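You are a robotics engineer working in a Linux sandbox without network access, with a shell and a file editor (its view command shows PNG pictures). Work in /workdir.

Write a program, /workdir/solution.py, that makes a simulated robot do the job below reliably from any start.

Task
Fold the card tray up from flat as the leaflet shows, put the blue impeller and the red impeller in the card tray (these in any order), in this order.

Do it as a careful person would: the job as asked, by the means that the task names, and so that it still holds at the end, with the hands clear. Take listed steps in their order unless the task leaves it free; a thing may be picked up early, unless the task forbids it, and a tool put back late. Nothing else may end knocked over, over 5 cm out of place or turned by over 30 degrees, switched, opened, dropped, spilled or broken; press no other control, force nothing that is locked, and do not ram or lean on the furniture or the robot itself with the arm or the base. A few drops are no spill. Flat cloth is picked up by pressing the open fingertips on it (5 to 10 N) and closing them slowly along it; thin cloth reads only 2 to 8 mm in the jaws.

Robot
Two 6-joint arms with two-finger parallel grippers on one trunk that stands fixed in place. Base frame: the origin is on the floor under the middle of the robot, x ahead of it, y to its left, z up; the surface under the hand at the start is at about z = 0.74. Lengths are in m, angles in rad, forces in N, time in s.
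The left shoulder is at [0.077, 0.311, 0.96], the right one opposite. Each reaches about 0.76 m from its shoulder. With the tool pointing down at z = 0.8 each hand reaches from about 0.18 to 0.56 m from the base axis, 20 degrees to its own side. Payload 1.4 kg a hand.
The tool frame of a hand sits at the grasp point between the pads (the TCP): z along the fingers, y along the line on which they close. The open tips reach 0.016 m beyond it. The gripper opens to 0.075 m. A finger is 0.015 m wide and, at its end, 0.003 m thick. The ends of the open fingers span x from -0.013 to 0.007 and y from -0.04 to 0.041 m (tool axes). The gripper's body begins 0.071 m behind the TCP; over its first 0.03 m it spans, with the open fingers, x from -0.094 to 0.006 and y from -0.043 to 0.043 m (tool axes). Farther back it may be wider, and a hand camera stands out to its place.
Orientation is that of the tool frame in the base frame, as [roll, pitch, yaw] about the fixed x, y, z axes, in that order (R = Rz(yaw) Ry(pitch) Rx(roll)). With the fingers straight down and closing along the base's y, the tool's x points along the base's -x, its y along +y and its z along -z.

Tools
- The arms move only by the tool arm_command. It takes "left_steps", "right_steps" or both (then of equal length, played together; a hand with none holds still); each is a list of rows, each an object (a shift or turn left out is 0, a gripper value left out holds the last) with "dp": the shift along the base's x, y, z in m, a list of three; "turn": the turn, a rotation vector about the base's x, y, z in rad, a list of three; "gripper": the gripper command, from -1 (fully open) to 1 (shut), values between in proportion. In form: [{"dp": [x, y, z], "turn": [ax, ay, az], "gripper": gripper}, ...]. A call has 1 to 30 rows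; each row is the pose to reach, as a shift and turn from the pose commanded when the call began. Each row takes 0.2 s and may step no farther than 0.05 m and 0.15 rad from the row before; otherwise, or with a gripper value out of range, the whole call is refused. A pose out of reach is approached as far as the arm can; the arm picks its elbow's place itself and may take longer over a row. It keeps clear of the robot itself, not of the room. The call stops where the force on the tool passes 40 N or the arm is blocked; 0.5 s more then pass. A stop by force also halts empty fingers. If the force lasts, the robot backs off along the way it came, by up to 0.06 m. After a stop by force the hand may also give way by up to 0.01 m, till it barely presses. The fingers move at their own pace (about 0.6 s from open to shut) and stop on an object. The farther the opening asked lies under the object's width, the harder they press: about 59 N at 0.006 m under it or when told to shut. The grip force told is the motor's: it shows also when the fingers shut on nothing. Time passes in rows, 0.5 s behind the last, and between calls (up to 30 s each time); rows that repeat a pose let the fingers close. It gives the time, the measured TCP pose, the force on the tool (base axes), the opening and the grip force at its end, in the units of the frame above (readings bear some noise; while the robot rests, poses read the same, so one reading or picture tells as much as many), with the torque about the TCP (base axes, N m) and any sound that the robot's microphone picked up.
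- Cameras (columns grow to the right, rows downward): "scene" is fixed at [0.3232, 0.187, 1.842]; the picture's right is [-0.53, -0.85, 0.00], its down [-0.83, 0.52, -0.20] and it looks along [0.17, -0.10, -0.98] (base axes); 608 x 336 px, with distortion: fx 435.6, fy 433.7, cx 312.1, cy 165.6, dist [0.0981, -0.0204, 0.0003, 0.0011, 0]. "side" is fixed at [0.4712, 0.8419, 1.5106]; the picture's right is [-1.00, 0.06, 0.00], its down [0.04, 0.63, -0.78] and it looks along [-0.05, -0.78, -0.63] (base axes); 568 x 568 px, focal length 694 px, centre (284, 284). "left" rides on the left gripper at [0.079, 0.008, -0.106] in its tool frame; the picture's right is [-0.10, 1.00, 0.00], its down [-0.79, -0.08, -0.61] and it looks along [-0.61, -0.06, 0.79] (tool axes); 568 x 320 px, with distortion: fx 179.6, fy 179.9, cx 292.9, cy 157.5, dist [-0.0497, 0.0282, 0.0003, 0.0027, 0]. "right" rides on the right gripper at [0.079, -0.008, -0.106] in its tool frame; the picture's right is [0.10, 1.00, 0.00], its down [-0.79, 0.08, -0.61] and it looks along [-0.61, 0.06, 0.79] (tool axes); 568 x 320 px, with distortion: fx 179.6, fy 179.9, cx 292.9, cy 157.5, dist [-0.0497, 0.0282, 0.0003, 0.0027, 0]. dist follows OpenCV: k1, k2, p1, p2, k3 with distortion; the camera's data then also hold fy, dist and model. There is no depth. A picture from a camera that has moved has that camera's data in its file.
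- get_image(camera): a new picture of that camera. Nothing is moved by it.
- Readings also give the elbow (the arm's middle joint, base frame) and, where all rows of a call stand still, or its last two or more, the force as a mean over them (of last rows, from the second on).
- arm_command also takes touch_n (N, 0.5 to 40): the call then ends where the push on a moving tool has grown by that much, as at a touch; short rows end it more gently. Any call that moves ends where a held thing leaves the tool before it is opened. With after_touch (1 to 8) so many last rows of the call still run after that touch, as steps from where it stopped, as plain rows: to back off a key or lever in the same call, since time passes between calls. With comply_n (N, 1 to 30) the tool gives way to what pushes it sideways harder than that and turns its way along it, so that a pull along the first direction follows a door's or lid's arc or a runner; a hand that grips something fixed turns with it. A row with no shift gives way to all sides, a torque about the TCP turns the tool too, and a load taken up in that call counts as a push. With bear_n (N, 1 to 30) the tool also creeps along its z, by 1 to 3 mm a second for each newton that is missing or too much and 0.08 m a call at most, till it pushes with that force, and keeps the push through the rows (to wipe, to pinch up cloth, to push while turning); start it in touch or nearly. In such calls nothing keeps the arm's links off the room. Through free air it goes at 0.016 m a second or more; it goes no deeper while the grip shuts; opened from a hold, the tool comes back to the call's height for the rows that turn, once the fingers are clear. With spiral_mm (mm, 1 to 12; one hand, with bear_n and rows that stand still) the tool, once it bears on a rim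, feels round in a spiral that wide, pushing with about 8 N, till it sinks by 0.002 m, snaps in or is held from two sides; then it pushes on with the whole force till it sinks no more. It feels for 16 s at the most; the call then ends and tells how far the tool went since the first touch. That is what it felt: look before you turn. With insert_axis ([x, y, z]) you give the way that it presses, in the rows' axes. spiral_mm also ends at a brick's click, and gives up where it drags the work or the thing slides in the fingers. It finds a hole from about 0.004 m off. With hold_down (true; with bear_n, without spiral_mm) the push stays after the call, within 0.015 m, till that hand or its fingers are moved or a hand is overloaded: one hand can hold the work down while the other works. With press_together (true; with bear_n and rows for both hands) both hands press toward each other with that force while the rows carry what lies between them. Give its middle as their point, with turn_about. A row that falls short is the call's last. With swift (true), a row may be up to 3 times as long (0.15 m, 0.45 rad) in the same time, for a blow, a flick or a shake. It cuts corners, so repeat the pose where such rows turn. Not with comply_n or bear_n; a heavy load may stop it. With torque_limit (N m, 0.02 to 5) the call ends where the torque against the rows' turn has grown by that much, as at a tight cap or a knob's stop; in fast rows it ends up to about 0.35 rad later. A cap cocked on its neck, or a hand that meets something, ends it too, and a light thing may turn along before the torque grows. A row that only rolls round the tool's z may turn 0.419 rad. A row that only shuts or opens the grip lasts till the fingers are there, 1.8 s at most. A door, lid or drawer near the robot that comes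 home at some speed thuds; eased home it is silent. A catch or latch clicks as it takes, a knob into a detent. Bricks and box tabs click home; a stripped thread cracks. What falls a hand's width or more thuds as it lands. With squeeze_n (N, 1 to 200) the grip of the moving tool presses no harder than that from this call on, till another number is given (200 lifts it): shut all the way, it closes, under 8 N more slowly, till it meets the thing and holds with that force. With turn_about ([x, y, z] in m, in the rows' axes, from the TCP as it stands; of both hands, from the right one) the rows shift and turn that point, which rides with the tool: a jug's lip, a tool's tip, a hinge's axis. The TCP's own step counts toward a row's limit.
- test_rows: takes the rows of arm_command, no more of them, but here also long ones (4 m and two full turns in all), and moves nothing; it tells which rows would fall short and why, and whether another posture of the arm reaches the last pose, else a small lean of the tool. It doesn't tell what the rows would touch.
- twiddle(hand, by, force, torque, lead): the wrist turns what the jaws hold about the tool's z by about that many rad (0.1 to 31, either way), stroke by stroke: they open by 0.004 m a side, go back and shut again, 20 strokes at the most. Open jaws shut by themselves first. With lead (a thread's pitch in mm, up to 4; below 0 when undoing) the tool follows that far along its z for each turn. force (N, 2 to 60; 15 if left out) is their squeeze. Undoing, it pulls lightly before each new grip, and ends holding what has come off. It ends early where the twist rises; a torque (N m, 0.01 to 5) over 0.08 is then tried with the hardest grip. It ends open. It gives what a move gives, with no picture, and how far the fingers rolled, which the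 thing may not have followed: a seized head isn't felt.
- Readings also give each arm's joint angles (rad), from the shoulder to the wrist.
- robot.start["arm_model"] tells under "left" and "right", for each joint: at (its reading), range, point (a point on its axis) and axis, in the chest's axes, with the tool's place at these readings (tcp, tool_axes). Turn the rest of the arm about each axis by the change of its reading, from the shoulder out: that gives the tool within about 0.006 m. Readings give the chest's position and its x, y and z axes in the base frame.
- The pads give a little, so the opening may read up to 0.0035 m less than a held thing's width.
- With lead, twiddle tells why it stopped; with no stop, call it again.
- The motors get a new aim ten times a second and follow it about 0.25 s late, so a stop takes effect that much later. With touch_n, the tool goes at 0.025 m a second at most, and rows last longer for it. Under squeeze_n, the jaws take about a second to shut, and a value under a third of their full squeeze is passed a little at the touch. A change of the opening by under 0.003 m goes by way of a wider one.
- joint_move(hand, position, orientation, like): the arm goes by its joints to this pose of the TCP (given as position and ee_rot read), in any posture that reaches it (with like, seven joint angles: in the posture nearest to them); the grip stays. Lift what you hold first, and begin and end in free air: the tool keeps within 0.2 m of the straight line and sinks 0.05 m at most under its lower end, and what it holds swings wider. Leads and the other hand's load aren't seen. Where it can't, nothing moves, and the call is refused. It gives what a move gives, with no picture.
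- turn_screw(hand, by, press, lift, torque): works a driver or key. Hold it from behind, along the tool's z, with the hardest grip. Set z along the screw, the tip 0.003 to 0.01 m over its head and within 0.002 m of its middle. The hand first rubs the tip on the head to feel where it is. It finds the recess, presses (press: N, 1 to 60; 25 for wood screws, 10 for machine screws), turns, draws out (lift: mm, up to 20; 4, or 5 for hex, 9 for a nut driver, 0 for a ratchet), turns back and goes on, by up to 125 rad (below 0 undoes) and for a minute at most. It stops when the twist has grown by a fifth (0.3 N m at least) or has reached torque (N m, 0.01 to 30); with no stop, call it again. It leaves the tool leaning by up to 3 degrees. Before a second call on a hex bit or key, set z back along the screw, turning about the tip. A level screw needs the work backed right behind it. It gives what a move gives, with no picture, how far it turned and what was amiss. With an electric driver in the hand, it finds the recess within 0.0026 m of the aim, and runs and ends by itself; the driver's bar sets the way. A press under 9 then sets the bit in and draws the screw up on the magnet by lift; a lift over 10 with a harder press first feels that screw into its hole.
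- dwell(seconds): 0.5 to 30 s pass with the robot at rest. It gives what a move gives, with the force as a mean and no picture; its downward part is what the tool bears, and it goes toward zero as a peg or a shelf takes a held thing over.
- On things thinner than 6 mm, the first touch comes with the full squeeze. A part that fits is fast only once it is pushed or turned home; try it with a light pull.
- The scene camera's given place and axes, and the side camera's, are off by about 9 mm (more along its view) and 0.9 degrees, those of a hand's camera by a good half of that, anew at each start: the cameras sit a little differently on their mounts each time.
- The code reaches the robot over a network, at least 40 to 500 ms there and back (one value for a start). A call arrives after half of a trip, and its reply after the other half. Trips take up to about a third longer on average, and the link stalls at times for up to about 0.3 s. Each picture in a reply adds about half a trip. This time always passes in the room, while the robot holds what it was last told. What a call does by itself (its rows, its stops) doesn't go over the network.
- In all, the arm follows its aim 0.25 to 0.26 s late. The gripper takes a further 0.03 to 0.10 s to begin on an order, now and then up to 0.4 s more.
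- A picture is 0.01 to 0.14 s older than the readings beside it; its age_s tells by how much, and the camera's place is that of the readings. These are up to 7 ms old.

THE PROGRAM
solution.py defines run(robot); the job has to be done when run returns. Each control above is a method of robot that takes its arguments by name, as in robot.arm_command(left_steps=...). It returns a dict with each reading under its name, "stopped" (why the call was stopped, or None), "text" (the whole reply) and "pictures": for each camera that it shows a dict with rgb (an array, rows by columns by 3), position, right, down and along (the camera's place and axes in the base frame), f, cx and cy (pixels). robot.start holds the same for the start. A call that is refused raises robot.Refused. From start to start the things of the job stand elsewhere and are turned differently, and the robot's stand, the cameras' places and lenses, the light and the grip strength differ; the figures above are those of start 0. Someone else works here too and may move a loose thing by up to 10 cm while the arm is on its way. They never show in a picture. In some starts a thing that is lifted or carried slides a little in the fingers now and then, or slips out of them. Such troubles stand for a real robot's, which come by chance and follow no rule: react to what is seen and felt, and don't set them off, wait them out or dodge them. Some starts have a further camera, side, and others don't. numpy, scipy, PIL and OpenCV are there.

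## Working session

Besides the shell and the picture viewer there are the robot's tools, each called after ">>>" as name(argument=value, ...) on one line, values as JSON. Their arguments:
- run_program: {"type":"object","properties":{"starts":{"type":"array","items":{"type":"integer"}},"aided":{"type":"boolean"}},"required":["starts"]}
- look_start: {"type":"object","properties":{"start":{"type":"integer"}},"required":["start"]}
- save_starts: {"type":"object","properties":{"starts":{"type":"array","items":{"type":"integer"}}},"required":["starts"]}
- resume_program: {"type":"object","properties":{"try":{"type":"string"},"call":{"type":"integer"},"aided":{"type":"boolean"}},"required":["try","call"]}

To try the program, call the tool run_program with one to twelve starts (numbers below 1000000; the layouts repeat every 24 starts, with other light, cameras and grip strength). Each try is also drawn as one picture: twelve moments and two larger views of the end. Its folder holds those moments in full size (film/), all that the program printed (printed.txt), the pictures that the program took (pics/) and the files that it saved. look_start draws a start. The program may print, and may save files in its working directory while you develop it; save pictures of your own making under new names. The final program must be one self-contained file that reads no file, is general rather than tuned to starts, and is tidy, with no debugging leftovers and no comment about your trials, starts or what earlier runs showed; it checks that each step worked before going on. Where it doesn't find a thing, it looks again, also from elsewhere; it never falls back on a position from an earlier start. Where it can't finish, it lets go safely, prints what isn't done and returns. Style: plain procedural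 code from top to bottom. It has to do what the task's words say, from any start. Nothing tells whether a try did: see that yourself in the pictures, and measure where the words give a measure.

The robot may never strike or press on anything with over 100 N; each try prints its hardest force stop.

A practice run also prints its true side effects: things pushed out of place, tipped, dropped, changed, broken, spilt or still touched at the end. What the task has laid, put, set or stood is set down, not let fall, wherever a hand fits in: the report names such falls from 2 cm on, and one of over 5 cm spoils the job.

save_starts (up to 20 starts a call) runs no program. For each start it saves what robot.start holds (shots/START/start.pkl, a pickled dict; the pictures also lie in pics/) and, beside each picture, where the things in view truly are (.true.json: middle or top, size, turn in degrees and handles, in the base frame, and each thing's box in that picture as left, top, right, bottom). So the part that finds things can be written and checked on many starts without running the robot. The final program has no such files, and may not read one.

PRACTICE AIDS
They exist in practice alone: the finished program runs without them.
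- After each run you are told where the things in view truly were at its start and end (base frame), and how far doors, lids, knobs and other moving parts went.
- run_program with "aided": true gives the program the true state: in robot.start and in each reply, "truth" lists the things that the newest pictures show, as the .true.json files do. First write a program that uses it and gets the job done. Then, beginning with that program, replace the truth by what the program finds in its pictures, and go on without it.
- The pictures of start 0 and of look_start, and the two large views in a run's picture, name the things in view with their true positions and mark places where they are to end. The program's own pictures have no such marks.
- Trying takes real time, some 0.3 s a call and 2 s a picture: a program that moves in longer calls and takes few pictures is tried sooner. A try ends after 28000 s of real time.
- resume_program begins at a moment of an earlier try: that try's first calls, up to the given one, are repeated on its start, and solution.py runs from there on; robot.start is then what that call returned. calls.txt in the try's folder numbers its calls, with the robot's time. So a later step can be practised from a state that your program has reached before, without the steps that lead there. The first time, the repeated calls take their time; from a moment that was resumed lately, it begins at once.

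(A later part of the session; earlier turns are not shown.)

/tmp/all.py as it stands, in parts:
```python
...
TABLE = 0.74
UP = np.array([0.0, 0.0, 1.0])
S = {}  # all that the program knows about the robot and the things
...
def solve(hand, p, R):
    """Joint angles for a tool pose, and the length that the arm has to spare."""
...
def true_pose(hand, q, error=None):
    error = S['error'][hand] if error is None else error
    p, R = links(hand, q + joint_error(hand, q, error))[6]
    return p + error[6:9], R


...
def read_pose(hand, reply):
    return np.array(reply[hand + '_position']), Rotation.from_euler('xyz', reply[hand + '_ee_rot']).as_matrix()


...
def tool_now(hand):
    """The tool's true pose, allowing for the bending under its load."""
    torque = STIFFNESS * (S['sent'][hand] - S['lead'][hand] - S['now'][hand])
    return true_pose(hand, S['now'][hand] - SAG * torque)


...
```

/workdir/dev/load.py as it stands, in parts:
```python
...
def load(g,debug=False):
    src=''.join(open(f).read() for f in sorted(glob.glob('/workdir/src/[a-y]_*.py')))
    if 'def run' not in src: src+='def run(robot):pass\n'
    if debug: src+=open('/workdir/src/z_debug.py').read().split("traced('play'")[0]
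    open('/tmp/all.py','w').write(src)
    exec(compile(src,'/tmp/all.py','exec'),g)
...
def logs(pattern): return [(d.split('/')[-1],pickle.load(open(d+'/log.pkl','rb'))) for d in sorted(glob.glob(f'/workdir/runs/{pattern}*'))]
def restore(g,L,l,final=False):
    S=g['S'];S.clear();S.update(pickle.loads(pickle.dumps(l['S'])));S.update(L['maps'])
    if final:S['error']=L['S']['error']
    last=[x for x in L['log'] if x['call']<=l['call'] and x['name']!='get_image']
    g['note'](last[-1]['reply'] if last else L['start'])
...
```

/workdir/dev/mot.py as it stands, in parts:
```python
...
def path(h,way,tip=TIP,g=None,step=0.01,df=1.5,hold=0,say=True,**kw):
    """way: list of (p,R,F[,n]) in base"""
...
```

```bash
cd /workdir && python3 - <<'E'
import sys;sys.path.insert(0,'dev')
from load import *
load(globals())
for name,L in logs('037_start[13]'):
    print(name)
    for l in L['log']:
        if l['name']=='arm_command' and l['call']>33:
            r=l['reply'];h='left' if 'left_steps' in l['kw'] else 'right'
            if np.linalg.norm(r[h+'_ft_force'])>18 or r['stopped']:
                print(l['call'],h[0],r[h+'_ft_force'],np.round(solve(h,*read_pose(h,r))[0],2),len(l['kw'][h+'_steps']),r[h+'_finger_gap'],(r['stopped'] or '')[:20])
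E
sed -n 7,34p dev/sk.py; sed -n '/STEP/,$p' runs/037_start3/trace.txt | cut -c1-150 | sed 's/ E0.*//' | grep -v "impeller\|=> "| head -120
```

```text
037_start12
37 l [5.1, -2.2, 21.3] [-0.87  0.82  1.61  0.23 -0.19 -0.49] 9 0.0748 
38 l [-0.3, 1.0, 6.0] [-0.86  0.82  1.58  0.23 -0.18 -0.5 ] 3 0.0671 stopped in row 3 (le
48 l [-0.8, -0.1, 26.3] [-0.88  0.84  1.58  0.28 -0.18 -0.48] 9 0.0748 
49 l [1.4, 0.7, 6.8] [-0.87  0.83  1.56  0.29 -0.16 -0.49] 3 0.0695 stopped in row 3 (le
59 l [-2.2, 1.6, 31.0] [-0.82  0.74  1.8   0.16 -0.21 -0.53] 6 0.0746 
60 l [1.4, 1.2, 3.7] [-0.82  0.72  1.78  0.16 -0.2  -0.54] 3 0.0715 stopped in row 2 (le
70 l [-1.5, 1.5, 30.0] [-0.83  0.75  1.77  0.18 -0.21 -0.53] 9 0.0744 
71 l [0.6, 1.2, 3.3] [-0.82  0.73  1.75  0.17 -0.19 -0.54] 3 0.0715 stopped in row 2 (le
037_start16
37 l [2.9, 0.1, 24.9] [-0.72  0.62  1.98  0.18 -0.34 -0.81] 6 0.0745 
38 l [0.0, 1.0, 3.2] [-0.72  0.62  1.96  0.19 -0.33 -0.82] 3 0.0655 stopped in row 3 (le
48 l [-0.8, 1.6, 28.3] [-0.71  0.64  1.97  0.21 -0.33 -0.83] 6 0.0748 
49 l [-4.6, 3.3, 34.4] [-0.71  0.65  1.94  0.23 -0.32 -0.84] 3 0.0638 
50 l [0.9, -0.5, 25.8] [-0.55  1.13  1.05  1.22 -0.68 -1.  ] 12 0.0542 
57 l [-3.6, 2.4, 29.6] [-0.72  0.65  1.95  0.21 -0.34 -0.81] 7 0.0719 
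58 l [-5.0, 1.8, 31.6] [-0.71  0.67  1.92  0.24 -0.34 -0.82] 3 0.06 
59 l [0.4, 0.8, 27.1] [-0.55  1.13  1.05  1.19 -0.69 -0.98] 12 0.0536 
66 l [-11.4, 7.8, 21.2] [-0.87  0.48  2.29 -0.24 -0.06 -0.8 ] 4 0.0438 
77 l [-0.8, 1.1, 2.5] [-0.84  0.47  2.28 -0.19 -0.05 -0.84] 5 0.0455 stopped in row 2 (le
87 l [-0.5, -0.3, 0.9] [-0.86  0.52  2.25 -0.28 -0.05 -0.85] 5 0.0449 stopped in row 4 (le
037_start3
37 r [-4.0, 1.4, 24.9] [0.47 0.84 1.58 0.29 0.16 0.35] 6 0.0745 
38 r [1.6, 0.2, 19.6] [0.47 0.84 1.59 0.29 0.16 0.33] 3 0.0644 
39 r [-2.5, 0.1, 24.3] [ 0.73  0.78  1.79 -0.   -0.47  0.41] 12 0.0504 
46 r [-3.0, 1.4, 22.0] [0.45 0.85 1.56 0.3  0.17 0.36] 6 0.0745 
47 r [0.5, -1.2, 18.8] [0.46 0.85 1.56 0.29 0.16 0.34] 3 0.0623 
48 r [0.1, 0.8, 23.2] [ 0.72  0.79  1.78 -0.   -0.46  0.41] 12 0.0458 
55 r [-4.1, 0.2, 24.0] [0.45 0.86 1.54 0.32 0.16 0.36] 6 0.0745 
56 r [-0.3, -1.8, 21.4] [0.45 0.86 1.55 0.31 0.16 0.34] 3 0.064 
57 r [-1.2, -1.5, 23.2] [ 0.7   0.79  1.77 -0.01 -0.48  0.41] 12 0.0546 
64 r [-0.5, 2.1, 20.7] [0.44 0.86 1.54 0.29 0.16 0.35] 7 0.0721 
65 r [2.3, 0.1, 20.1] [0.45 0.86 1.55 0.29 0.16 0.34] 3 0.0612 
66 r [-0.7, -0.3, 22.9] [ 0.7   0.79  1.77 -0.02 -0.46  0.42] 12 0.0536 
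121 r [2.9, -3.1, 27.6] [ 0.97  1.05  1.13  0.78 -0.09 -0.13] 6 0.0742 
122 r [0.9, 1.2, 25.8] [ 0.98  1.04  1.13  0.77 -0.08 -0.13] 3 0.0658 
123 r [-0.5, -1.1, 26.4] [ 0.74  1.06  1.17  0.73  0.53 -0.05] 12 0.0525 
130 r [2.0, -5.1, 27.5] [ 0.98  1.04  1.13  0.77 -0.1  -0.15] 6 0.0745 
131 r [1.3, 0.8, 24.0] [ 0.98  1.04  1.14  0.76 -0.09 -0.15] 3 0.0655 
132 r [0.6, -0.6, 25.8] [ 0.74  1.04  1.21  0.69  0.52 -0.06] 12 0.05 
139 r [-1.6, 0.5, 26.7] [ 1.01  1.06  1.12  0.76 -0.17 -0.14] 6 0.0749 
140 r [-1.7, 5.1, 25.1] [ 1.01  1.06  1.13  0.75 -0.18 -0.14] 3 0.0745 
147 r [-1.2, 1.4, 26.2] [ 1.01  1.06  1.12  0.76 -0.17 -0.14] 6 0.0749 
148 r [-2.4, 3.8, 24.6] [ 1.01  1.06  1.12  0.76 -0.18 -0.14] 3 0.0742 
154 r [0.5, 0.4, 1.5] [ 1.    1.03  1.12  0.77 -0.15 -0.14] 4 0.0749 stopped in row 4 (ri
164 r [0.3, 1.9, 22.0] [ 0.99  1.01  1.2   0.67 -0.12 -0.13] 6 0.0749 
165 r [-0.9, 3.0, 20.4] [ 0.99  1.01  1.2   0.67 -0.12 -0.12] 3 0.0735 
172 r [-0.2, 2.6, 22.7] [ 1.    1.02  1.18  0.68 -0.13 -0.15] 6 0.0749 
173 r [-1.3, 4.5, 21.7] [ 0.99  1.02  1.18  0.68 -0.13 -0.14] 3 0.0731 
180 r [-0.2, 0.8, 23.0] [ 1.    1.02  1.17  0.69 -0.13 -0.15] 6 0.0749 
181 r [-1.4, 3.1, 20.2] [ 0.99  1.02  1.18  0.68 -0.13 -0.14] 3 0.0721 
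182 r [-0.8, -1.2, 22.1] [ 0.74  1.    1.26  0.59  0.52 -0.08] 12 0.0563 
189 r [-2.2, -0.2, 22.2] [ 1.    1.02  1.17  0.69 -0.13 -0.14] 6 0.0749 
190 r [-1.9, 4.7, 21.7] [ 0.99  1.02  1.18  0.68 -0.14 -0.14] 3 0.0735 
def pivot(h,k,D,L,t,face,P,th0,top,sq=11,N=24,a=7):
    f=frame(k);R=lambda r:tool(f,face,P,r);tA=lambda g:np.array([-1,face*g/2,16])/1000
    X=L*cosd(th0)+1.5*sind(th0);g0=min(75,X+a+6);A=lambda z:pt(f,D-a,t,z);r0=-3 if th0<8 else -1.5;F=[0,0,-N]
    share=0.25 if th0<8 else 0
    def both(w,z,F,**kw): return K(A(z)+R(r0)@(tA(w*(1-2*share))-tA(w)),R(r0),F,tip=tA(w*(1-2*share)),**kw)
    go(h,[K(A(L*sind(th0)+15),R(r0),tip=tA(g0),g=gc(g0)),K(A(1),R(r0),tip=tA(g0)),both(g0,3,F,n=2)],df=8,say='press')
    go(h,[both(X+a,3,F,g=gc(X-6),n=3)],squeeze_n=sq,say='shut')
    g=X+a if S.get('dry') else gap(h)*1000
    go(h,[K(A(3),R(r),F,tip=tA(g-a*0.2*r/30)) for r in np.linspace(r0,top*0.6,6)[1:]],say='pivot')
    go(h,[K(A(3),R(r),F,tip=tA(g-a*0.2*r/30)) for r in list(np.linspace(top*0.6,top,4)[1:])+[top]*5],say='pivot')
    go(h,[K(A(5),R(top*0.6),tip=tA(75),g=-1,n=2),K(A(25),R(0),tip=tA(75))],df=12,turn=0.14,say='free')
def pinch(h,k,t,face,P,th0,sig):
    f=frame(k);R=tool(f,face,P,-sig);up=f[1]@[sind(sig),0,cosd(sig)];out=f[1]@[cosd(sig),0,-sind(sig)]
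    edge=lambda th:pt(f,61.5+58*cosd(th)+1.5*sind(th),t,1.5+58*sind(th)-1.5*cosd(th))
    H=min(26,(58*sind(th0)-5.5)/cosd(sig))
    tB=lambda g:np.array([-1,-face*g/2,16])/1000+R.T@up*H/1000
    gp=lambda th:(H*sind(90-sig-th)+3)/cosd(90-sig-th)
    g0=min(72,gp(th0)+22)
    go(h,[K(edge(th0)+out*0.006+up*(H+15)/1000,R,tip=tB(g0),g=gc(g0)),K(edge(th0)+out*0.006,R,tip=tB(g0)),K(edge(th0)-out*0.003,R,tip=tB(g0),n=2)],say='straddle')
    keys=[K(edge(th0)-out*0.003,R,tip=tB(gp(th0)+4),g=gc(gp(th0)+4),n=2)]
    for th in np.linspace(th0,90-sig,7)[1:]: keys.append(K(edge(th),R,[0,0,-5],tip=tB(gp(th)),g=gc(gp(th)-3)))
    keys[-1]['g']=1;keys[-1]['n']=2;go(h,keys,say='close',squeeze_n=200)
    return np.array([-1,0,16])/1000-R.T@up*(58-H)/1000
def bend(h,k,t,face,P,tip,th,F=6,say='bend',n=1):
    f=frame(k);go(h,[K(pt(f,61.5,t,1.5),tool(f,face,P,th-90),[0,0,-F],tip=tip,n=n)],say=say)
def letgo(h,k,t,face,P,tip,th):
    f=frame(k);R=tool(f,face,P,th-90);p=pt(f,61.5,t,1.5)
    go(h,[K(p,R,tip=tip),K(p,R,tip=tip,g=gc(50),n=2),K(p+[0,0,0.045],R,tip=tip)],say='let go')
#31 t55 ==== STEP ('up', 3)
#32 t61 fly right @434,-7,45.2 W 0/0
#35 t61 LOOK @422,3,46.8 W 0/0
#36 t63 r move to [  0 -54  16] err [-1  2 -1] F [-1  0  2] gap 74.9/0 @434,-7,45.2 W 0/0
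#37 t66 r move to [  0 -73   2] err [-3  4  7] F [  1   0 -21] gap 74.5/0 @434,-7,45.2 W 0/0
#38 t67 r move to [  0 -71   2] err [-4  1  6] F [  0   0 -21] gap 64.4/9 @437,-10,45.0 W 0/0
#39 t71 r move to [  0 -54   3] err [-4  7  4] F [  2  -2 -24] gap 50.4/0 @437,-10,45.2 W 0/0
#40 t73 r move to [  0 -54  28] err [1 0 4] F [0 0 0] gap 74.9/0 @438,-9,45.0 W 0/0
#41 t74 r move to [  0 -80 110] err [0 0 3] F [ 0  0 -1] gap 74.9/0 @438,-9,45.0 W 0/0
#44 t74 LOOK @426,1,46.7 W 0/0
#44 t74 ==== -> False
#44 t74 ==== STEP ('up', 3)
#45 t77 r move to [  0 -55  16] err [-1  0  2] F [-1  0  1] gap 74.9/0 @438,-9,45.0 W 0/0
#46 t78 r move to [  0 -73   2] err [-3  2  7] F [  0   0 -20] gap 74.5/0 @438,-10,45.0 W 0/0
#47 t80 r move to [  0 -71   2] err [-2  0  7] F [  0   0 -20] gap 62.3/11 @442,-12,45.0 W 0/0
#48 t84 r move to [  0 -55   3] err [-4  6  3] F [  1  -2 -22] gap 45.8/0 @442,-12,45.0 W 0/0
#49 t86 r move to [  0 -55  28] err [ 1 -1  3] F [0 0 1] gap 74.9/0 @442,-12,45.2 W 0/0
#50 t87 r move to [  0 -80 110] err [1 0 5] F [0 0 0] gap 74.9/0 @442,-12,45.2 W 0/0
#53 t87 LOOK @430,-1,46.6 W 0/0
#53 t87 ==== -> False
#53 t87 ==== STEP ('up', 3)
#54 t90 r move to [  0 -55  16] err [-5  1 -1] F [-1  0  2] gap 74.9/0 @442,-12,45.2 W 0/0
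#55 t92 r move to [  0 -73   2] err [-4  2  7] F [  0   0 -20] gap 74.5/0 @442,-12,45.2 W 0/0
#56 t93 r move to [  0 -71   2] err [-4  0  6] F [  0   0 -20] gap 64.0/8 @446,-14,45.0 W 0/0
#57 t96 r move to [  0 -55   3] err [-4 -1  5] F [  1   0 -22] gap 54.6/4 @446,-14,45.0 W 0/36
#58 t98 r move to [  0 -55  28] err [0 0 2] F [0 0 0] gap 74.9/0 @445,-13,45.2 W 0/12
#59 t100 r move to [  0 -80 110] err [0 1 4] F [0 0 0] gap 74.9/0 @445,-13,45.2 W 0/12
#62 t100 LOOK @434,-3,46.7 W 0/12
#62 t100 ==== -> False
#62 t100 ==== STEP ('up', 3)
#63 t102 r move to [  0 -55  28] err [-1  1  3] F [0 0 1] gap 72.1/0 @445,-13,45.2 W 0/12
#64 t104 r move to [  0 -55   3] err [0 3 7] F [  0   0 -21] gap 72.1/0 @445,-13,45.2 W 0/12
#65 t105 r move to [  0 -55   3] err [-1  3  6] F [  0   0 -21] gap 61.2/11 @447,-15,45.4 W 0/12
#66 t108 r move to [  0 -55   3] err [1 2 6] F [  0   0 -21] gap 53.6/8 @447,-15,45.4 W 0/47
#67 t110 r move to [  0 -55  28] err [1 1 4] F [0 0 0] gap 74.9/0 @446,-14,45.4 W 0/18
#68 t112 r move to [  0 -80 110] err [ 1 -3  3] F [ 0  0 -1] gap 74.9/0 @446,-14,45.4 W 0/18
#71 t112 LOOK @436,-3,47.0 W 0/18
#71 t112 ==== -> False
#71 t112 ==== STEP ('up', 3)
#72 t114 r move to [   0 -137   39] err [ 0 -1  3] F [0 0 0] gap 44.1/0 @446,-14,45.4 W 0/18
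#73 t116 r move to [   0 -115   19] err [ 0 -4  1] F [0 1 0] gap 44.1/0 @446,-14,45.4 W 0/18
#74 t118 r move to [  0 -87  53] err [ -6  -2 -10] F [ 0  0 -4] gap 7.3/16 @429,-3,44.4 W 0/33
#74 t118 TROUBLE the right hand does not hold the wall ['raise_wall', 'pinch', 'check_gap']
#76 t125 fly right @428,-3,44.0 W ?/?
#78 t125 LOOK @416,8,45.5 W 0/18
#78 t125 ==== STEP ('up', 3)
#79 t129 fly right @428,-3,44.2 W 0/21
#82 t129 LOOK @416,6,45.6 W 0/21
#83 t132 r move to [   0 -137   45] err [-8  2 -2] F [0 0 7] gap 45.1/0 @428,-3,44.2 W 0/21
#84 t133 r move to [   0 -114   22] err [-7 -1  0] F [0 1 4] gap 45.1/0 @428,-3,44.2 W 0/21
#85 t136 r move to [  0 -87  53] err [-7 -1 -2] F [ 0  0 -2] gap 6.3/22 @422,3,44.2 W 0/49
#85 t136 TROUBLE the right hand does not hold the wall ['raise_wall', 'pinch', 'check_gap']
#87 t142 fly right @413,11,43.0 W ?/?
#89 t142 LOOK @401,21,44.2 W 0/21
#89 t142 ==== STEP ('up', 3)
#90 t147 fly right @413,11,42.5 W 0/23
#93 t147 LOOK @400,21,44.4 W 0/23
#94 t149 r move to [   0 -137   48] err [-10   1 -10] F [ 0  0 10] gap 45.8/0 @413,11,42.5 W 0/23
#95 t151 r move to [   0 -114   23] err [-10 -14   0] F [2 3 3] gap 45.8/0 @413,11,42.5 W 0/23
#96 t154 r move to [  0 -87  53] err [-5  8  3] F [ 0 -1 -4] gap 2.4/53 @408,17,43.6 W 0/62
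#97 t155 r move to [  0 -61   1] err [-7 10  5] F [ 0 -1 -5] gap 2.1/53 @408,17,43.6 W 0/81
#98 t157 r move to [  0 -61   1] err [-13   3 -12] F [ 0 -1  7] gap 50.0/0 @405,22,43.4 W 0/39
#99 t159 r move to [  0 -80 110] err [-10   1 -12] F [0 2 3] gap 74.9/0 @405,22,43.4 W 0/39
#102 t159 LOOK @394,32,45.1 W 0/39
#102 t159 ==== -> True
#102 t159 ==== STEP ('wall', 3)
#102 t159 best_pose Stance(hand='right', side=3, face=1, pitch=15, t=0) [394.  32.  45.] 20
#102 t159 best_pose Stance(hand='right', side=3, face=1, pitch=15, t=0) [410.  40.  48.] 18
#103 t162 r move to [   0 -125   75] err [ -7   2 -12] F [0 2 4] gap 51.1/0 @405,22,43.4 W 0/39
#104 t164 r move to [   0 -106   37] err [-8 -7 -4] F [ 2  3 -1] gap 51.1/0 @405,22,43.4 W 0/39
#105 t166 r move to [  0 -75  58] err [ -5  -1 -13] F [-1  1  1] gap 3.2/11 @412,17,43.4 W 0/77
#106 t167 r move to [  0 -61   1] err [ -9   2 -12] F [0 0 6] gap 3.2/10 @407,20,43.1 W 1/78
#107 t171 r move to [  0 -61   1] err [-6  0  2] F [ 8 -2 -8] gap 2.8/53 @402,31,42.7 W 2/146
#109 t179 r move to [  0 -61   1] err [-10   1 -11] F [0 1 2] gap 2.1/53 @404,23,43.2 W 1/91
#110 t181 r slide to [ 20 -67   1] err [-11   2 -13] F [0 1 2] gap 2.1/53 @419,30,46.0 W 1/92
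#111 t182 r move to [  0 -62   1] err [-12   2 -14] F [0 1 2] gap 50.0/0 @419,30,46.0 W 1/87
#112 t184 r move to [  0 -80 110] err [-12   2 -15] F [-1  2  6] gap 74.9/0 @419,30,46.0 W 1/87
#115 t184 LOOK @408,39,47.6 W 1/87
#115 t184 ==== -> True
#115 t184 ==== STEP ('up', 1)
#116 t186 fly right @419,30,46.0 W 1/87
#119 t186 LOOK @411,47,47.3 W 1/87
#120 t188 r move to [ 0 54 17] err [-13  -1   0] F [ 3 -1 -6] gap 74.5/0 @419,30,46.0 W 1/87
#121 t190 r move to [ 0 73  2] err [-16   3   7] F [  3  -1 -27] gap 74.2/0 @419,30,46.0 W 1/87
#122 t192 r move to [ 0 71  2] err [-15   9   8] F [  3  -2 -27] gap 65.8/8 @416,33,46.0 W 1/86
#123 t195 r move to [ 0 54  3] err [-16   5   3] F [  2   0 -22] gap 52.5/0 @416,33,46.0 W 2/86
#124 t197 r move to [ 0 54 28] err [-8  2 -1] F [ 3 -1 -7] gap 74.9/0 @416,33,46.0 W 2/86
#125 t198 r move to [  0  80 110] err [ -9   2 -11] F [1 1 1] gap 74.9/0 @416,33,46.0 W 2/86
#128 t198 LOOK @408,46,46.8 W 2/86
#128 t198 ==== -> False
#128 t198 ==== STEP ('up', 1)
#129 t201 r move to [ 0 54 19] err [-11   0  -2] F [ 3 -1 -6] gap 74.9/0 @416,33,46.0 W 2/86
#130 t202 r move to [ 0 73  2] err [-14   4   9] F [  3  -1 -27] gap 74.5/0 @416,33,46.0 W 2/86
#131 t204 r move to [ 0 71  2] err [-13  11   8] F [  3  -2 -27] gap 65.5/8 @414,35,46.2 W 2/86
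#132 t207 r move to [ 0 54  3] err [-14   3   3] F [  2   0 -21] gap 50.0/0 @414,35,46.2 W 3/86
#133 t209 r move to [ 0 54 28] err [-7  1  1] F [ 2  0 -6] gap 74.9/0 @414,35,46.2 W 3/86
#134 t210 r move to [  0  80 110] err [-9 -1 -9] F [1 1 1] gap 74.9/0 @414,35,46.2 W 3/86
#137 t210 LOOK @408,49,47.4 W 3/86
#137 t210 ==== -> False
#137 t210 ==== STEP ('up', 1)
#138 t212 r move to [ 0 54 19] err [-9  2 -6] F [ 3 -1 -7] gap 74.9/0 @414,35,46.2 W 3/86
#139 t214 r move to [ 0 73  2] err [-11   2   6] F [  2  -1 -31] gap 74.9/0 @414,35,46.2 W 3/86
#140 t216 r move to [ 0 71  2] err [-11   5   5] F [  3  -2 -33] gap 74.5/9 @414,35,46.2 W 3/86
#141 t218 r move to [ 0 54 28] err [-7  3  1] F [ 2 -1 -7] gap 74.9/0 @414,35,46.2 W 3/86
#142 t219 r move to [  0  80 110] err [-11   2  -8] F [1 1 1] gap 74.9/0 @414,35,46.2 W 3/86
#145 t219 LOOK @408,49,47.5 W 3/86
#145 t219 ==== -> False
#145 t219 ==== STEP ('up', 1)
#146 t222 r move to [ 0 54 19] err [-10   2  -6] F [ 3 -1 -8] gap 74.9/0 @414,35,46.2 W 3/86
#147 t224 r move to [ 0 73  2] err [-12   3   6] F [  3  -1 -32] gap 74.9/0 @414,35,46.2 W 3/86
#148 t225 r move to [ 0 71  2] err [-12   4   5] F [  3  -2 -33] gap 74.2/12 @414,35,46.0 W 3/86
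#149 t227 r move to [ 0 54 28] err [-6  1  0] F [ 2  0 -6] gap 74.9/0 @414,35,46.0 W 3/86
#150 t228 r move to [  0  80 110] err [-9  2 -7] F [ 1  1 -1] gap 74.9/0 @414,35,46.0 W 3/86
#153 t228 LOOK @407,49,47.0 W 3/86
#153 t228 ==== -> False
#153 t228 ==== STEP ('up', 1)
   ** ['stopped in row 4 (right hand): the force on the tool passed its limit at 40 N (the readings are from after the stop); the commanded pose is no
#154 t231 TROUBLE stopped in row 4 (right hand): the force on the tool passed its limit at 40 N (the readings are from after the stop); the commanded 
#156 t238 fly right @414,35,46.0 W ?/?
#158 t238 LOOK @401,46,47.5 W 3/86
```

```bash
cd /workdir && for d in runs/0[0-3]*; do if grep -q "pivot" $d/printed.txt 2>/dev/null; then echo == $d; grep -h "press\|shut\|pivot\|free" $d/printed.txt | cut -c1-170 | head -${N:-10}; fi; done | tail -100; grep -h "pivot(" dev/e*.py | cut -c1-170 | sort | uniq -c
```

```text
== runs/011_start16
== pivot 0 0.0
r t8 press want [ 60 -51   2] err [ 5.7 -4.4 -1. ] rot [-2 -1 -1] F [ -1  -3 -24] gap 74.5/0  @[0 0 1] 90 0
r t9 shut want [ 60 -51   2] err [ 6.7 -5.3 -0.3] rot [-2 -1 -1] F [ -1  -3 -24] gap 67.6/12  @[ 0 -2  1] 90 0
r t11 pivot want [ 60 -51   2] err [ 5.4 -1.5  2.6] rot [ 0 -3  0] F [ -1  -2 -19] gap 65.8/11 B=18 @[ 0 -2  1] 90 0
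r t13 pivot to 35 want [ 60 -51   2] err [ 5.6  6.6 -1.6] rot [ 1 -2  0] F [ -1  -2 -20] gap 43.5/0 B=3 @[ 0 -3  1] 90 0
r t14 free want [ 60 -51  18] err [1.9 2.1 0.8] rot [0 0 0] F [ 0  0 -1] gap 75.1/0 B=3 @[ 0 -4  1] 90 0
== pivot 1 3.2
r t17 press want [ 60 -50   2] err [ 4.  -1.8  1.5] rot [ 0 -2  0] F [  0  -4 -20] gap 75.1/0 B=3 @[0 0 1] 90 0
r t18 shut want [ 60 -50   2] err [ 5.7 -2.   1. ] rot [ 0 -2  0] F [ -1  -3 -23] gap 69.6/9 B=4 @[0 0 1] 90 0
r t20 pivot want [ 60 -50   2] err [4.8 0.3 2.2] rot [ 1 -2  0] F [ -1  -3 -19] gap 68.4/11 B=18 @[0 0 1] 90 0
== runs/013_start16
r t8 press want [-60  54   2] err [-5.   3.4  1.6] rot [ 1  1 -1] F [  0   4 -24] gap 70.5/0  @[0 0 1] 90 0
r t9 shut want [-60  54   2] err [-8.3  6.5 -2.9] rot [ 2  2 -1] F [  0   3 -23] gap 64.1/14  @[0 3 2] 90 0
r t11 pivot want [-60  54   2] err [-7.1  3.5  1.9] rot [0 3 0] F [  1   2 -21] gap 62.1/9 B=21 @[0 3 1] 90 0
r t13 pivot want [-60  54   2] err [ -6.8 -10.7  -4.4] rot [-2  2  1] F [  1   3 -22] gap 27.5/0 B=7 @[0 4 2] 90 0
r t15 free want [-60  54  25] err [-0.1 -1.  -0.1] rot [0 0 0] F [ 0  0 -1] gap 75.1/0 B=7 @[0 5 1] 90 0
r t17 press want [-60  54   2] err [-2.5  1.1  2. ] rot [0 0 0] F [  0   4 -21] gap 72.2/1 B=7 @[0 0 1] 90 0
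r t18 shut want [-60  54   2] err [-6.1  3.1 -2.8] rot [0 2 0] F [  0   4 -21] gap 66.1/10 B=7 Lo=1 @[-1  1  2] 90 0
r t20 pivot want [-60  54   2] err [-4.6 -1.4  1.8] rot [-1  3  1] F [  0   2 -20] gap 64.7/10 B=27 Lo=1 @[-1  1  1] 90 0
r t23 pivot want [-60  54   2] err [-4.3 -2.6  2.8] rot [-1  2  1] F [  1   1 -20] gap 63.2/7 B=40 Lo=1 @[-1  0  1] 90 0
r t24 free want [-60  54  25] err [-1.1 -0.2  1.3] rot [0 0 0] F [0 0 0] gap 75.1/0 B=16 Lo=1 @[-1  0  1] 90 0
== runs/014_start16
r t61 press want [-40 -72   2] err [-2.   0.7  2.2] rot [-1  1  1] F [  0  -2 -25] gap 70.5/0 F=1 B=78 lf=1 @[0 0 1] 59 0
r t62 shut want [-40 -71   2] err [-3.3 -1.3  0.7] rot [-1  1  1] F [  0  -1 -25] gap 65.0/10 F=1 B=78 lf=1 @[ 0 -2  1] 59 0
r t64 pivot want [-40 -54   3] err [-3.1  1.7  1.4] rot [1 0 1] F [ -1  -1 -19] gap 62.6/8 F=26 B=78 lf=1 @[ 0 -2  1] 59 0
r t66 pivot want [-40 -54   3] err [-2.5 -2.5 -0.3] rot [-1  0  0] F [ -2   1 -18] gap 53.9/13 F=38 B=78 lf=1 @[ 0 -1  1] 59 0
r t68 free want [-40 -54  25] err [-2.2  0.4 -1.7] rot [0 0 0] F [0 0 1] gap 75.1/0 F=14 B=78 lf=1 @[0 0 1] 58 0
r t70 press want [-40 -54   3] err [-1.9  0.1  1.2] rot [0 0 0] F [  0  -4 -27] gap 70.2/0 F=14 B=78 lf=1 @[0 0 1] 58 0
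r t72 shut want [-40 -54   3] err [-2.3  2.3  0.6] rot [0 1 0] F [  0  -3 -26] gap 63.5/13 F=14 B=78 lf=1 @[ 1 -1  1] 58 0
r t74 pivot want [-40 -54   3] err [-3.1  3.5  1. ] rot [1 0 0] F [ -1  -2 -21] gap 60.3/6 F=40 B=78 lf=1 @[ 1 -1  1] 58 0
r t76 pivot want [-40 -54   3] err [-3.4 -0.8 -0.5] rot [0 0 0] F [ -1   1 -19] gap 52.8/9 F=52 B=78 lf=1 @[0 0 1] 58 0
r t78 free want [-40 -54  25] err [-2.4  2.   0.1] rot [0 0 0] F [0 0 1] gap 74.8/0 F=23 B=78 lf=1 @[0 1 1] 58 0
== runs/018_start16
{'stopped': None, 'text': "right hand would fall short: row 3 (row 3: the arm would meet the robot's body; short by 0.071 m and 0.0 rad; no clear posture reaches the last
{'stopped': None, 'text': "right hand would fall short: row 3 (row 3: the arm would meet the robot's body; short by 0.2 m and 0.0 rad; no clear posture reaches the last p
{'stopped': None, 'text': 'right hand would fall short: row 1 (row 1: joint 4 at its end (1 is at the shoulder); short by 0.034 m and 0.0 rad; another posture of the arm 
{'stopped': None, 'text': "right hand would fall short: row 3 (row 3: the arm would meet the robot's body; short by 0.121 m and 0.0 rad; no clear posture reaches the last
{'stopped': None, 'text': 'right hand would fall short: row 3 (row 3: the arm would meet the other arm; short by 0.141 m and 0.0 rad; another posture of the arm reaches t
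== runs/021_start16
r t142 press want [-172    0    2] err [-1.1  0.8  2.4] rot [0 0 0] F [ -1   0 -20] gap 70.5/0 F=71 B=72 lf=66 lb=70 Ro=1 @[0 0 1] 71 0
r t144 shut want [-170    0    2] err [-3.8  2.2  1.3] rot [0 1 0] F [  0   0 -19] gap 58.6/5 F=71 B=72 lf=65 lb=70 Ro=1 @[0 0 1] 71 0
r t145 pivot want [-154    0    3] err [-7.3  2.5  2.1] rot [0 1 0] F [ -1   0 -15] gap 57.1/7 F=71 B=72 lf=65 lb=70 Lt=8 Li=15 Ro=1 @[0 0 1] 71 0
r t148 pivot want [-154    0    3] err [-10.1   2.6   3.8] rot [0 2 0] F [  0   0 -15] gap 50.2/1 F=71 B=72 lf=67 lb=70 Lt=8 Li=26 Ro=1 @[0 0 1] 71 0
r t149 free want [-154    0   25] err [0.2 0.8 0.5] rot [0 0 0] F [0 0 2] gap 75.1/0 F=68 B=72 lf=66 lb=70 Li=8 Ro=1 @[0 0 1] 71 0
r t164 shut want [-54   0  68] err [ 3.6 -2.5 -3.8] rot [-1  0  0] F [ 0  0 -3] gap 8.1/0 F=67 B=70 lf=98 lb=97 Lo=92 Lt=28 Li=67 Ro=1 @[0 0 1] 71 0
== runs/031_start16
r t213 ear free want [-87   0  90] err [-1.9  1.9  0.5] rot [0 0 0] F [-1  0  2] gap 75.1/0 F=88 B=88 lf=81 lb=82 rf=-29 Ro=1 @[ 1 -2  2] 80 0
r t220 press want [-172    0    2] err [-3.   3.4  1.5] rot [0 1 1] F [ -1   0 -20] gap 70.5/0 F=88 B=88 lf=81 lb=82 rf=-29 Ro=1 @[0 1 2] 80 0
r t221 shut want [-170    0    2] err [-4.2  2.7  1.5] rot [1 1 0] F [ -1  -1 -24] gap 61.5/11 F=88 B=88 lf=81 lb=82 rf=-29 Lt=1 Ro=1 @[0 1 1] 80 0
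r t223 pivot want [-154    0    3] err [-4.9  4.   1.9] rot [1 2 0] F [ -2  -1 -20] gap 58.6/9 F=88 B=88 lf=81 lb=82 rf=-29 Lt=10 Li=16 Ro=1 @[0 1 1] 80 0
r t225 pivot want [-154    0    3] err [-8.1  4.3  2.2] rot [1 2 0] F [ -1   0 -19] gap 52.2/8 F=89 B=88 lf=85 lb=87 rf=-29 Lt=1 Li=38 Ro=1 @[0 1 1] 80 0
r t227 free want [-154    0   25] err [0.5 0.8 0.6] rot [0 0 0] F [ 0  0 -1] gap 75.1/0 F=89 B=88 lf=82 lb=82 rf=-29 Li=14 Ro=1 @[0 1 2] 80 0
      1             RR,tA,vA,rl=pivot(h,s,U,P,th0,27,14 if th0<20 else 10,22)
      2         pivot(h,k,61.5,58,t,face,P,th,top)
      1 def pivot(h,s,U,P,th0,rho1,sq,N,yaw=180):
```

View /workdir/runs/037_start3/film.png

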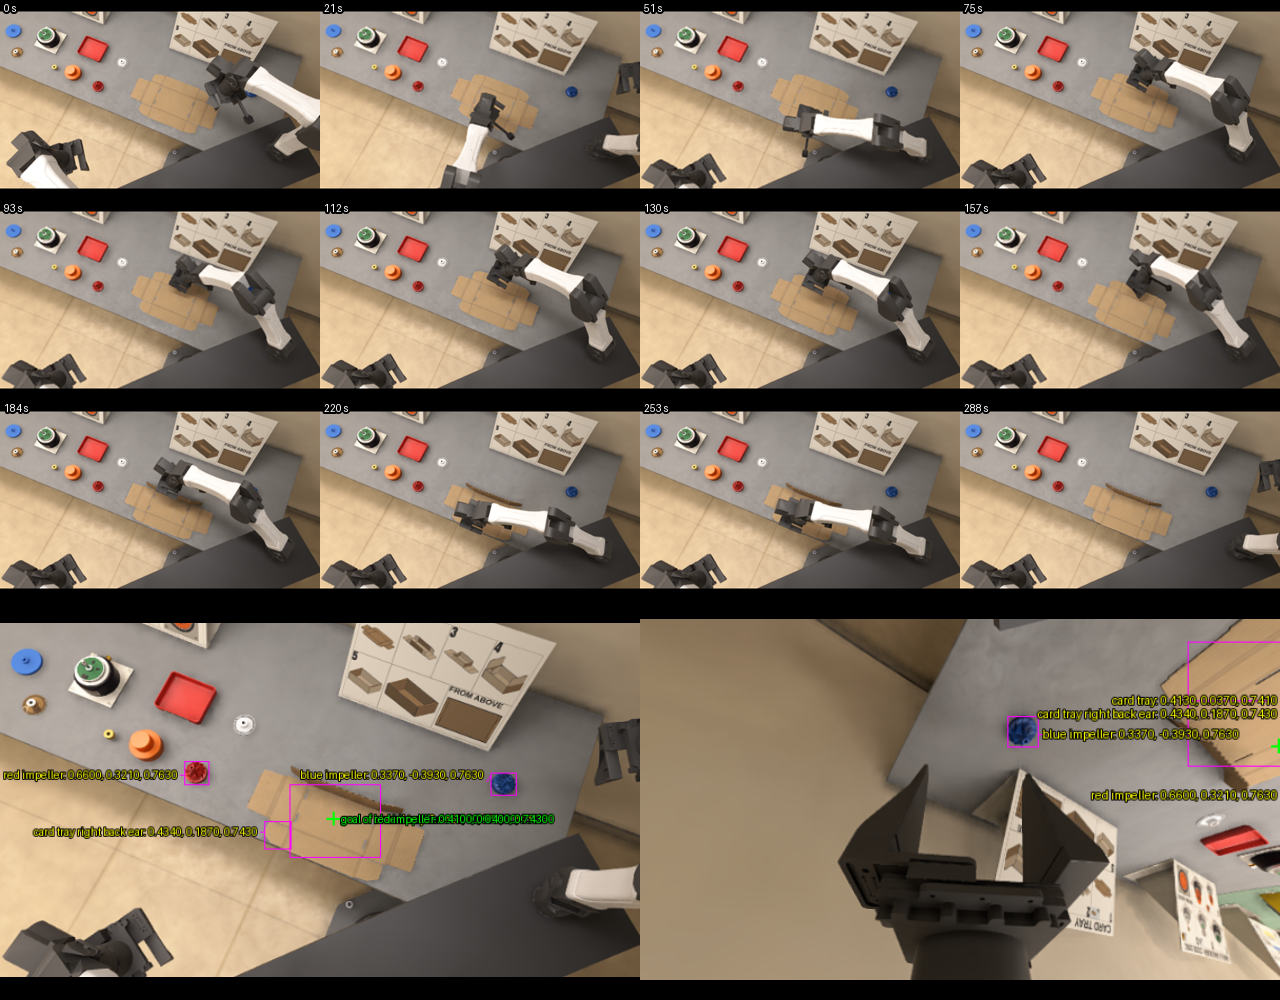

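```bash
cd /workdir && python3 - <<'E'
import sys;sys.path.insert(0,'dev')
from load import *
load(globals())
T=[]
for name,L in logs('037_start[13]'):
    print(name)
    log=L['log']
    for i,l in enumerate(log):
        if l['name']=='arm_command' and l['kw'].get('squeeze_n')==11:
            h='left' if 'left_steps' in l['kw'] else 'right';out=[]
            for j in (i-2,i-1,i):
                m=log[j]
                if m['name']!='arm_command':continue
                restore(globals(),L,m);s=log[j+1]['S'];S['sent']=s['sent'];
                p,R=tool_now(h);Rs=true_pose(h,S['sent'][h]-S['lead'][h])[1];Ra=true_pose(h,S['aim'][h])[1]
                o=np.sign((R[:,1]@(p-[*S['tray'][:2],TABLE])))
                out.append('now %.1f sent %.1f aim %.1f tq %s'%(tuple(np.degrees(np.arcsin(o*x[2,1])) for x in (R,Rs,Ra))+(np.round(o*np.cross(R[:,1],UP)@m['reply'][h+'_wrist_torque'],2),)))
            print(l['call'],' | '.join(out),'pitch %.0f'%np.degrees(np.arcsin(R[2,0])),log[i+1]['reply'][h+'_finger_gap'])
E
```

```text
037_start12
38 now -2.8 sent -3.0 aim -3.0 tq 0.05 | now -1.4 sent 9.8 aim -3.0 tq 0.41 | now -2.3 sent -2.7 aim -3.0 tq 0.2 pitch -27 0.075
49 now -1.4 sent -3.0 aim -3.0 tq -0.02 | now -0.6 sent 9.7 aim -3.0 tq -0.5 | now -1.9 sent -1.9 aim -3.0 tq -0.17 pitch -25 0.0746
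60 now -1.8 sent -3.0 aim -3.0 tq -0.06 | now -0.6 sent 10.0 aim -3.0 tq -0.36 | now -1.8 sent -2.4 aim -3.0 tq -0.14 pitch -26 0.0746
71 now -1.7 sent -3.0 aim -3.0 tq -0.1 | now -0.5 sent 10.1 aim -3.0 tq -0.41 | now -1.9 sent -2.4 aim -3.0 tq -0.12 pitch -26 0.075
037_start16
38 now -2.5 sent -3.0 aim -3.0 tq 0.06 | now -1.6 sent 11.2 aim -3.0 tq 0.53 | now -2.0 sent -2.5 aim -3.0 tq -0.12 pitch -26 0.0751
49 now -2.0 sent -3.0 aim -3.0 tq 0.04 | now -0.8 sent 11.3 aim -3.0 tq -0.02 | now -0.9 sent 11.1 aim -3.0 tq -0.62 pitch -24 0.0542
58 now 0.2 sent -1.5 aim -1.5 tq 0.02 | now -0.3 sent 14.5 aim -1.5 tq -1.08 | now -0.3 sent 14.0 aim -1.5 tq -0.94 pitch -25 0.0536
037_start3
38 now -2.9 sent -3.0 aim -3.0 tq -0.02 | now -2.3 sent -5.7 aim -3.0 tq 0.57 | now -2.3 sent -5.8 aim -3.0 tq -0.36 pitch -26 0.0504
47 now -2.8 sent -3.0 aim -3.0 tq 0.02 | now -2.3 sent -5.8 aim -3.0 tq 0.64 | now -2.1 sent -5.9 aim -3.0 tq -0.53 pitch -27 0.0458
56 now -2.9 sent -3.0 aim -3.0 tq 0.02 | now -2.1 sent -5.9 aim -3.0 tq 0.53 | now -2.1 sent -6.1 aim -3.0 tq -0.25 pitch -26 0.0546
65 now -1.6 sent -1.5 aim -1.5 tq 0.0 | now -2.0 sent -2.9 aim -1.5 tq -0.19 | now -2.2 sent -3.3 aim -1.5 tq -0.66 pitch -27 0.0536
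122 now -5.3 sent -3.0 aim -3.0 tq 0.28 | now -1.9 sent -1.0 aim -3.0 tq 0.96 | now -1.6 sent -1.1 aim -3.0 tq 0.03 pitch -10 0.0525
131 now -5.2 sent -3.0 aim -3.0 tq 0.37 | now -2.6 sent -1.1 aim -3.0 tq 1.02 | now -1.6 sent -1.3 aim -3.0 tq 0.0 pitch -11 0.05
140 now -5.4 sent -3.0 aim -3.0 tq -0.02 | now -6.5 sent -1.0 aim -3.0 tq -0.94 | now -7.4 sent -1.2 aim -3.0 tq -1.22 pitch -12 0.0749
148 now -5.9 sent -3.0 aim -3.0 tq -0.1 | now -6.8 sent -1.0 aim -3.0 tq -0.89 | now -7.5 sent -1.2 aim -3.0 tq -1.17 pitch -12 0.0749
165 now -2.9 sent -3.0 aim -3.0 tq 0.0 | now -3.0 sent -1.1 aim -3.0 tq -0.76 | now -3.5 sent -1.2 aim -3.0 tq -0.84 pitch -15 0.0749
173 now -3.2 sent -3.0 aim -3.0 tq 0.01 | now -3.4 sent -1.4 aim -3.0 tq -0.81 | now -3.9 sent -1.5 aim -3.0 tq -0.99 pitch -15 0.0749
181 now -3.1 sent -3.0 aim -3.0 tq 0.02 | now -3.4 sent -1.4 aim -3.0 tq -0.8 | now -3.9 sent -1.5 aim -3.0 tq -1.17 pitch -15 0.0563
190 now -3.2 sent -3.0 aim -3.0 tq 0.02 | now -3.9 sent -1.3 aim -3.0 tq -0.83 | now -4.2 sent -1.4 aim -3.0 tq -1.07 pitch -15 0.0749
```

```bash
cd /workdir && for i in 1 2 3 4 5 6 7; do echo "--- e$i"; cut -c1-220 dev/e$i.py | head -32; done | head -150; ls -la runs/00[5-9]* runs/010* | grep -c .
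```

```text
--- e1
def run(robot):
    init(robot)
    t=time.time()
    r=go('right',[0.35,-0.05,0.90],toolR(30))
    print(time.time()-t, r.keys()); print(r['text']); print(list(r['pictures']))
    t=time.time()
    r=snap('right'); print(time.time()-t,r.keys()); print(r['text'])
    r=go('right',[0.35,-0.05,0.90],toolR(30),g=1,n=4)
    snap('right'); snap('side')
    r=go('right',[0.35,-0.05,0.90],toolR(-30),g=1)
    snap('right'); snap('side')
    r=go('right',[0.35,-0.05,0.90],toolR(90),g=1)
    snap('right'); snap('side')
    r=go('right',[0.35,-0.05,0.90],toolR(90),g=-1,n=4)
    snap('right'); snap('side')
    r=go('right',[0.38,-0.02,0.80],toolR(30),g=1)
    snap('right')
    for z in (0.77,0.76,0.755,0.75,0.745,0.74,0.735):
        r=go('right',[0.38,-0.02,z],toolR(30),g=1,n=2)
    snap('right'); snap('side')
    for z in (0.745,0.755,0.765,0.78,0.85):
        r=go('right',[0.38,-0.02,z],toolR(30),g=1,n=2)
    print(robot.test_rows(right_steps=[{'dp':[0.3,0,0]}])['text'])
    done()
--- e2
S={};LOG=[]
def note(r,**kw):
    S['r']=r
    LOG.append({k:v for k,v in r.items() if k not in('pictures','text')}|kw|{'cmd':{h:S['q'][h].copy() for h in HANDS}})
    return r
def init(robot):
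    S['robot']=robot;S['q']={h:ik(h,*read_pose(h,robot.start)) for h in HANDS};note(robot.start)
def jgo(goal,n=None,g=None,hold=0):
    need=1
    for h,q in goal.items():
        P=[fk(h,S['q'][h]+(q-S['q'][h])*t) for t in np.linspace(0,1,11)]
        need=max(need,max(max(np.linalg.norm(b[0]-a[0])/0.045,np.linalg.norm(rotvec(b[1]@a[1].T))/0.14) for a,b in zip(P,P[1:]))*10)
    n=max(n or 0,int(np.ceil(need)))
    args={}
    for h,q in goal.items():
        p0,R0=fk(h,S['q'][h]);rows=[]
        for k in list(range(1,n+1))+[n]*hold:
            p,R=fk(h,S['q'][h]+(q-S['q'][h])*k/n)
            rows.append({'dp':list(p-p0),'turn':list(rotvec(R@R0.T))}|({'gripper':g} if g is not None else {}))
        args[h+'_steps']=rows
    r=S['robot'].arm_command(**args)
    for h,q in goal.items():S['q'][h]=q
    note(r,n=n,hands=list(goal))
    if r['stopped']:print('STOP',r['stopped'])
    extra=[l for l in r['text'].split('\n') if not l.startswith(('left_','right_','chest','clock','right joints','left joints'))]
    if extra:print(extra)
    return r
def snap(c):
    r=S['robot'].get_image(camera=c);p=r['pictures'][c]
    LOG.append({'img':c,'cam':p,'truth':r.get('truth'),'at':S['r']|{'pictures':None}});return p
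def run(robot):
    init(robot);rng=np.random.default_rng(1)
--- e3
def run(robot):
    init(robot);S['card']=(0.452,0.013,np.radians(-89.6))
    # card frame: u to the robot's right, v away from the robot
    try:
        RL=CR(45,35)
        jgo({'left':qof('left',W(-80,15,80),RL)},{'left':1})
        line('left',[W(-80,15,10)],RL)
        for z in (-5,-15,-30): line('left',[W(-80,15,z)],RL)
        for tilt in (0,20,35,50):
            print('tilt',tilt)
            R=CR(180,0,-tilt);tip=np.array([-0.001,0.0375,0.016])
            print(R[:,1],R[:,2])
            jgo({'right':qof('right',W(60,-135,40),R,tip)},{'right':-1})
            line('right',[W(60,-135,5),W(60,-135,-6)],R,tip)
            line('right',[W(60,-120,-5)],R,tip,step=0.004)
            line('right',[W(60,-105,-4)],R,tip,step=0.004)
            truth('right')
            line('right',[W(60,-95,-4)],R,tip,step=0.004)
            truth('right')
            line('right',[W(60,-100,10),W(60,-100,22)],R,tip,step=0.004)
            truth('right');snap('side')
            line('right',[W(60,-135,30)],R,tip)
            d=truth('right')
    finally: done()
--- e4
def run(robot):
    init(robot);S['card']=(0.452,0.013,np.radians(-89.6))
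    try:
        RL=CR(45,30)
        jgo({'left':qof('left',W(-80,25,80),RL)},{'left':1})
        path('left',[(W(-80,25,10),RL,Z),(W(-80,25,4),RL,Z),(W(-80,25,4),RL,FC(0,0,-18))],df=3)
        for tilt in (50,30,15):
            print('tilt',tilt)
            R=CR(180,0,-tilt);tip=np.array([-0.001,0.0375,0.016])
            jgo({'right':qof('right',W(60,-128,40),R,tip)},{'right':-1})
            path('right',[(W(60,-126,10),R,Z),(W(60,-126,2),R,FC(0,0,-3),3)],tip)
            path('right',[(W(60,-119,2),R,FC(0,3,-2),4)],tip)
            path('right',[(W(60,-119,2),R,FC(0,3,0),4)],tip)
            truth('right')
            for a in (4,10,20,35):
                c,s=np.cos(np.radians(a)),np.sin(np.radians(a))
                path('right',[(W(60,-61.5-58*c,2+58*s),R,FC(0,3*c,-3*s+0.5),4)],tip)
                truth('right')
            path('right',[(W(60,-135,30),R,Z)],tip)
            d=truth('right')
            if d['card tray back wall']['now']>3:break
    finally: done()
--- e5
def run(robot):
    init(robot);S['card']=(0.452,0.013,np.radians(-89.6))
    try:
        RL=CR(45,30)
        jgo({'left':qof('left',W(-70,25,80),RL)},{'left':1})
        path('left',[(W(-70,25,10),RL,Z),(W(-70,25,3),RL,Z),(W(-70,25,3),RL,FC(0,0,-26))],df=3)
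        for tilt,push in ((50,7),(35,7),(62,5),(15,7)):
            print('tilt',tilt,push);relocate()
            R=CR(180,0,-tilt);tip=np.array([-0.001,0.0375,0.016]);U=20
            jgo({'right':qof('right',W(U,-128,40),R,tip)},{'right':-1})
            path('right',[(W(U,-124,10),R,Z),(W(U,-124,2),R,FC(0,0,-3),3)],tip)
            path('right',[(W(U,-119,2),R,FC(0,push,-4),4)],tip)
            for f in (-2,0,1,2,3,4):
                path('right',[(W(U,-119,2),R,FC(0,push,f),3)],tip)
                if where('right',tip)[2]>0.755:break
            snap('right')
            path('right',[(W(U,-135,30),R,Z)],tip)
        relocate()
        path('left',[(where('left'),RL,FC(0,0,-5))],df=3)
        p=where('left');p[2]=0.743
        path('right',[(W(60,-150,120),CR(135,0,0),Z)])
        path('left',[(p+[-0.14,0,0],RL,FC(0,-2.5,-5))])
        snap('side');snap('scene')
    finally: done()
--- e6
def run(robot):
    for h in HANDS: CAL[h]=dict(off=np.zeros(6),base=np.zeros(3))
    init(robot);S['card']=(0.434,-0.007,np.radians(-135))
    try:
        RR=CR(180,20)
        jgo({'right':qof('right',W(0,0,80),RR)},{'right':1})
        path('right',[(W(0,0,10),RR,Z),(W(0,0,3),RR,FC(0,0,-9))],df=3)
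        for k in range(4):
            e=loc(np.array(things()['card tray']['centre']))*1000;d=np.array([-40,-88,0])-e;d[2]=0
            if np.hypot(*d[:2])<8:break
            p=loc(where('right'))*1000+d;n=d/np.linalg.norm(d)
            path('right',[(W(p[0],p[1],3),RR,FC(4*n[0],4*n[1],-9))],step=0.005)
        path('right',[(where('right')+[0,0,0.03],RR,Z)])
        relocate();print(S['card'])
        path('right',[(W(60,35,20),RR,Z),(W(60,35,3),RR,Z),(W(60,35,3),RR,FC(0,0,-15))],df=3)
        R=CR(0,0,50);tip=np.array([-0.001,-0.0375,0.016]);U=-50
        print(R@[0,1,0],R@[0,0,1])
        if (R@tip)[2]>(R@(tip*[1,-1,1]))[2]:tip=tip*[1,-1,1]
66
```

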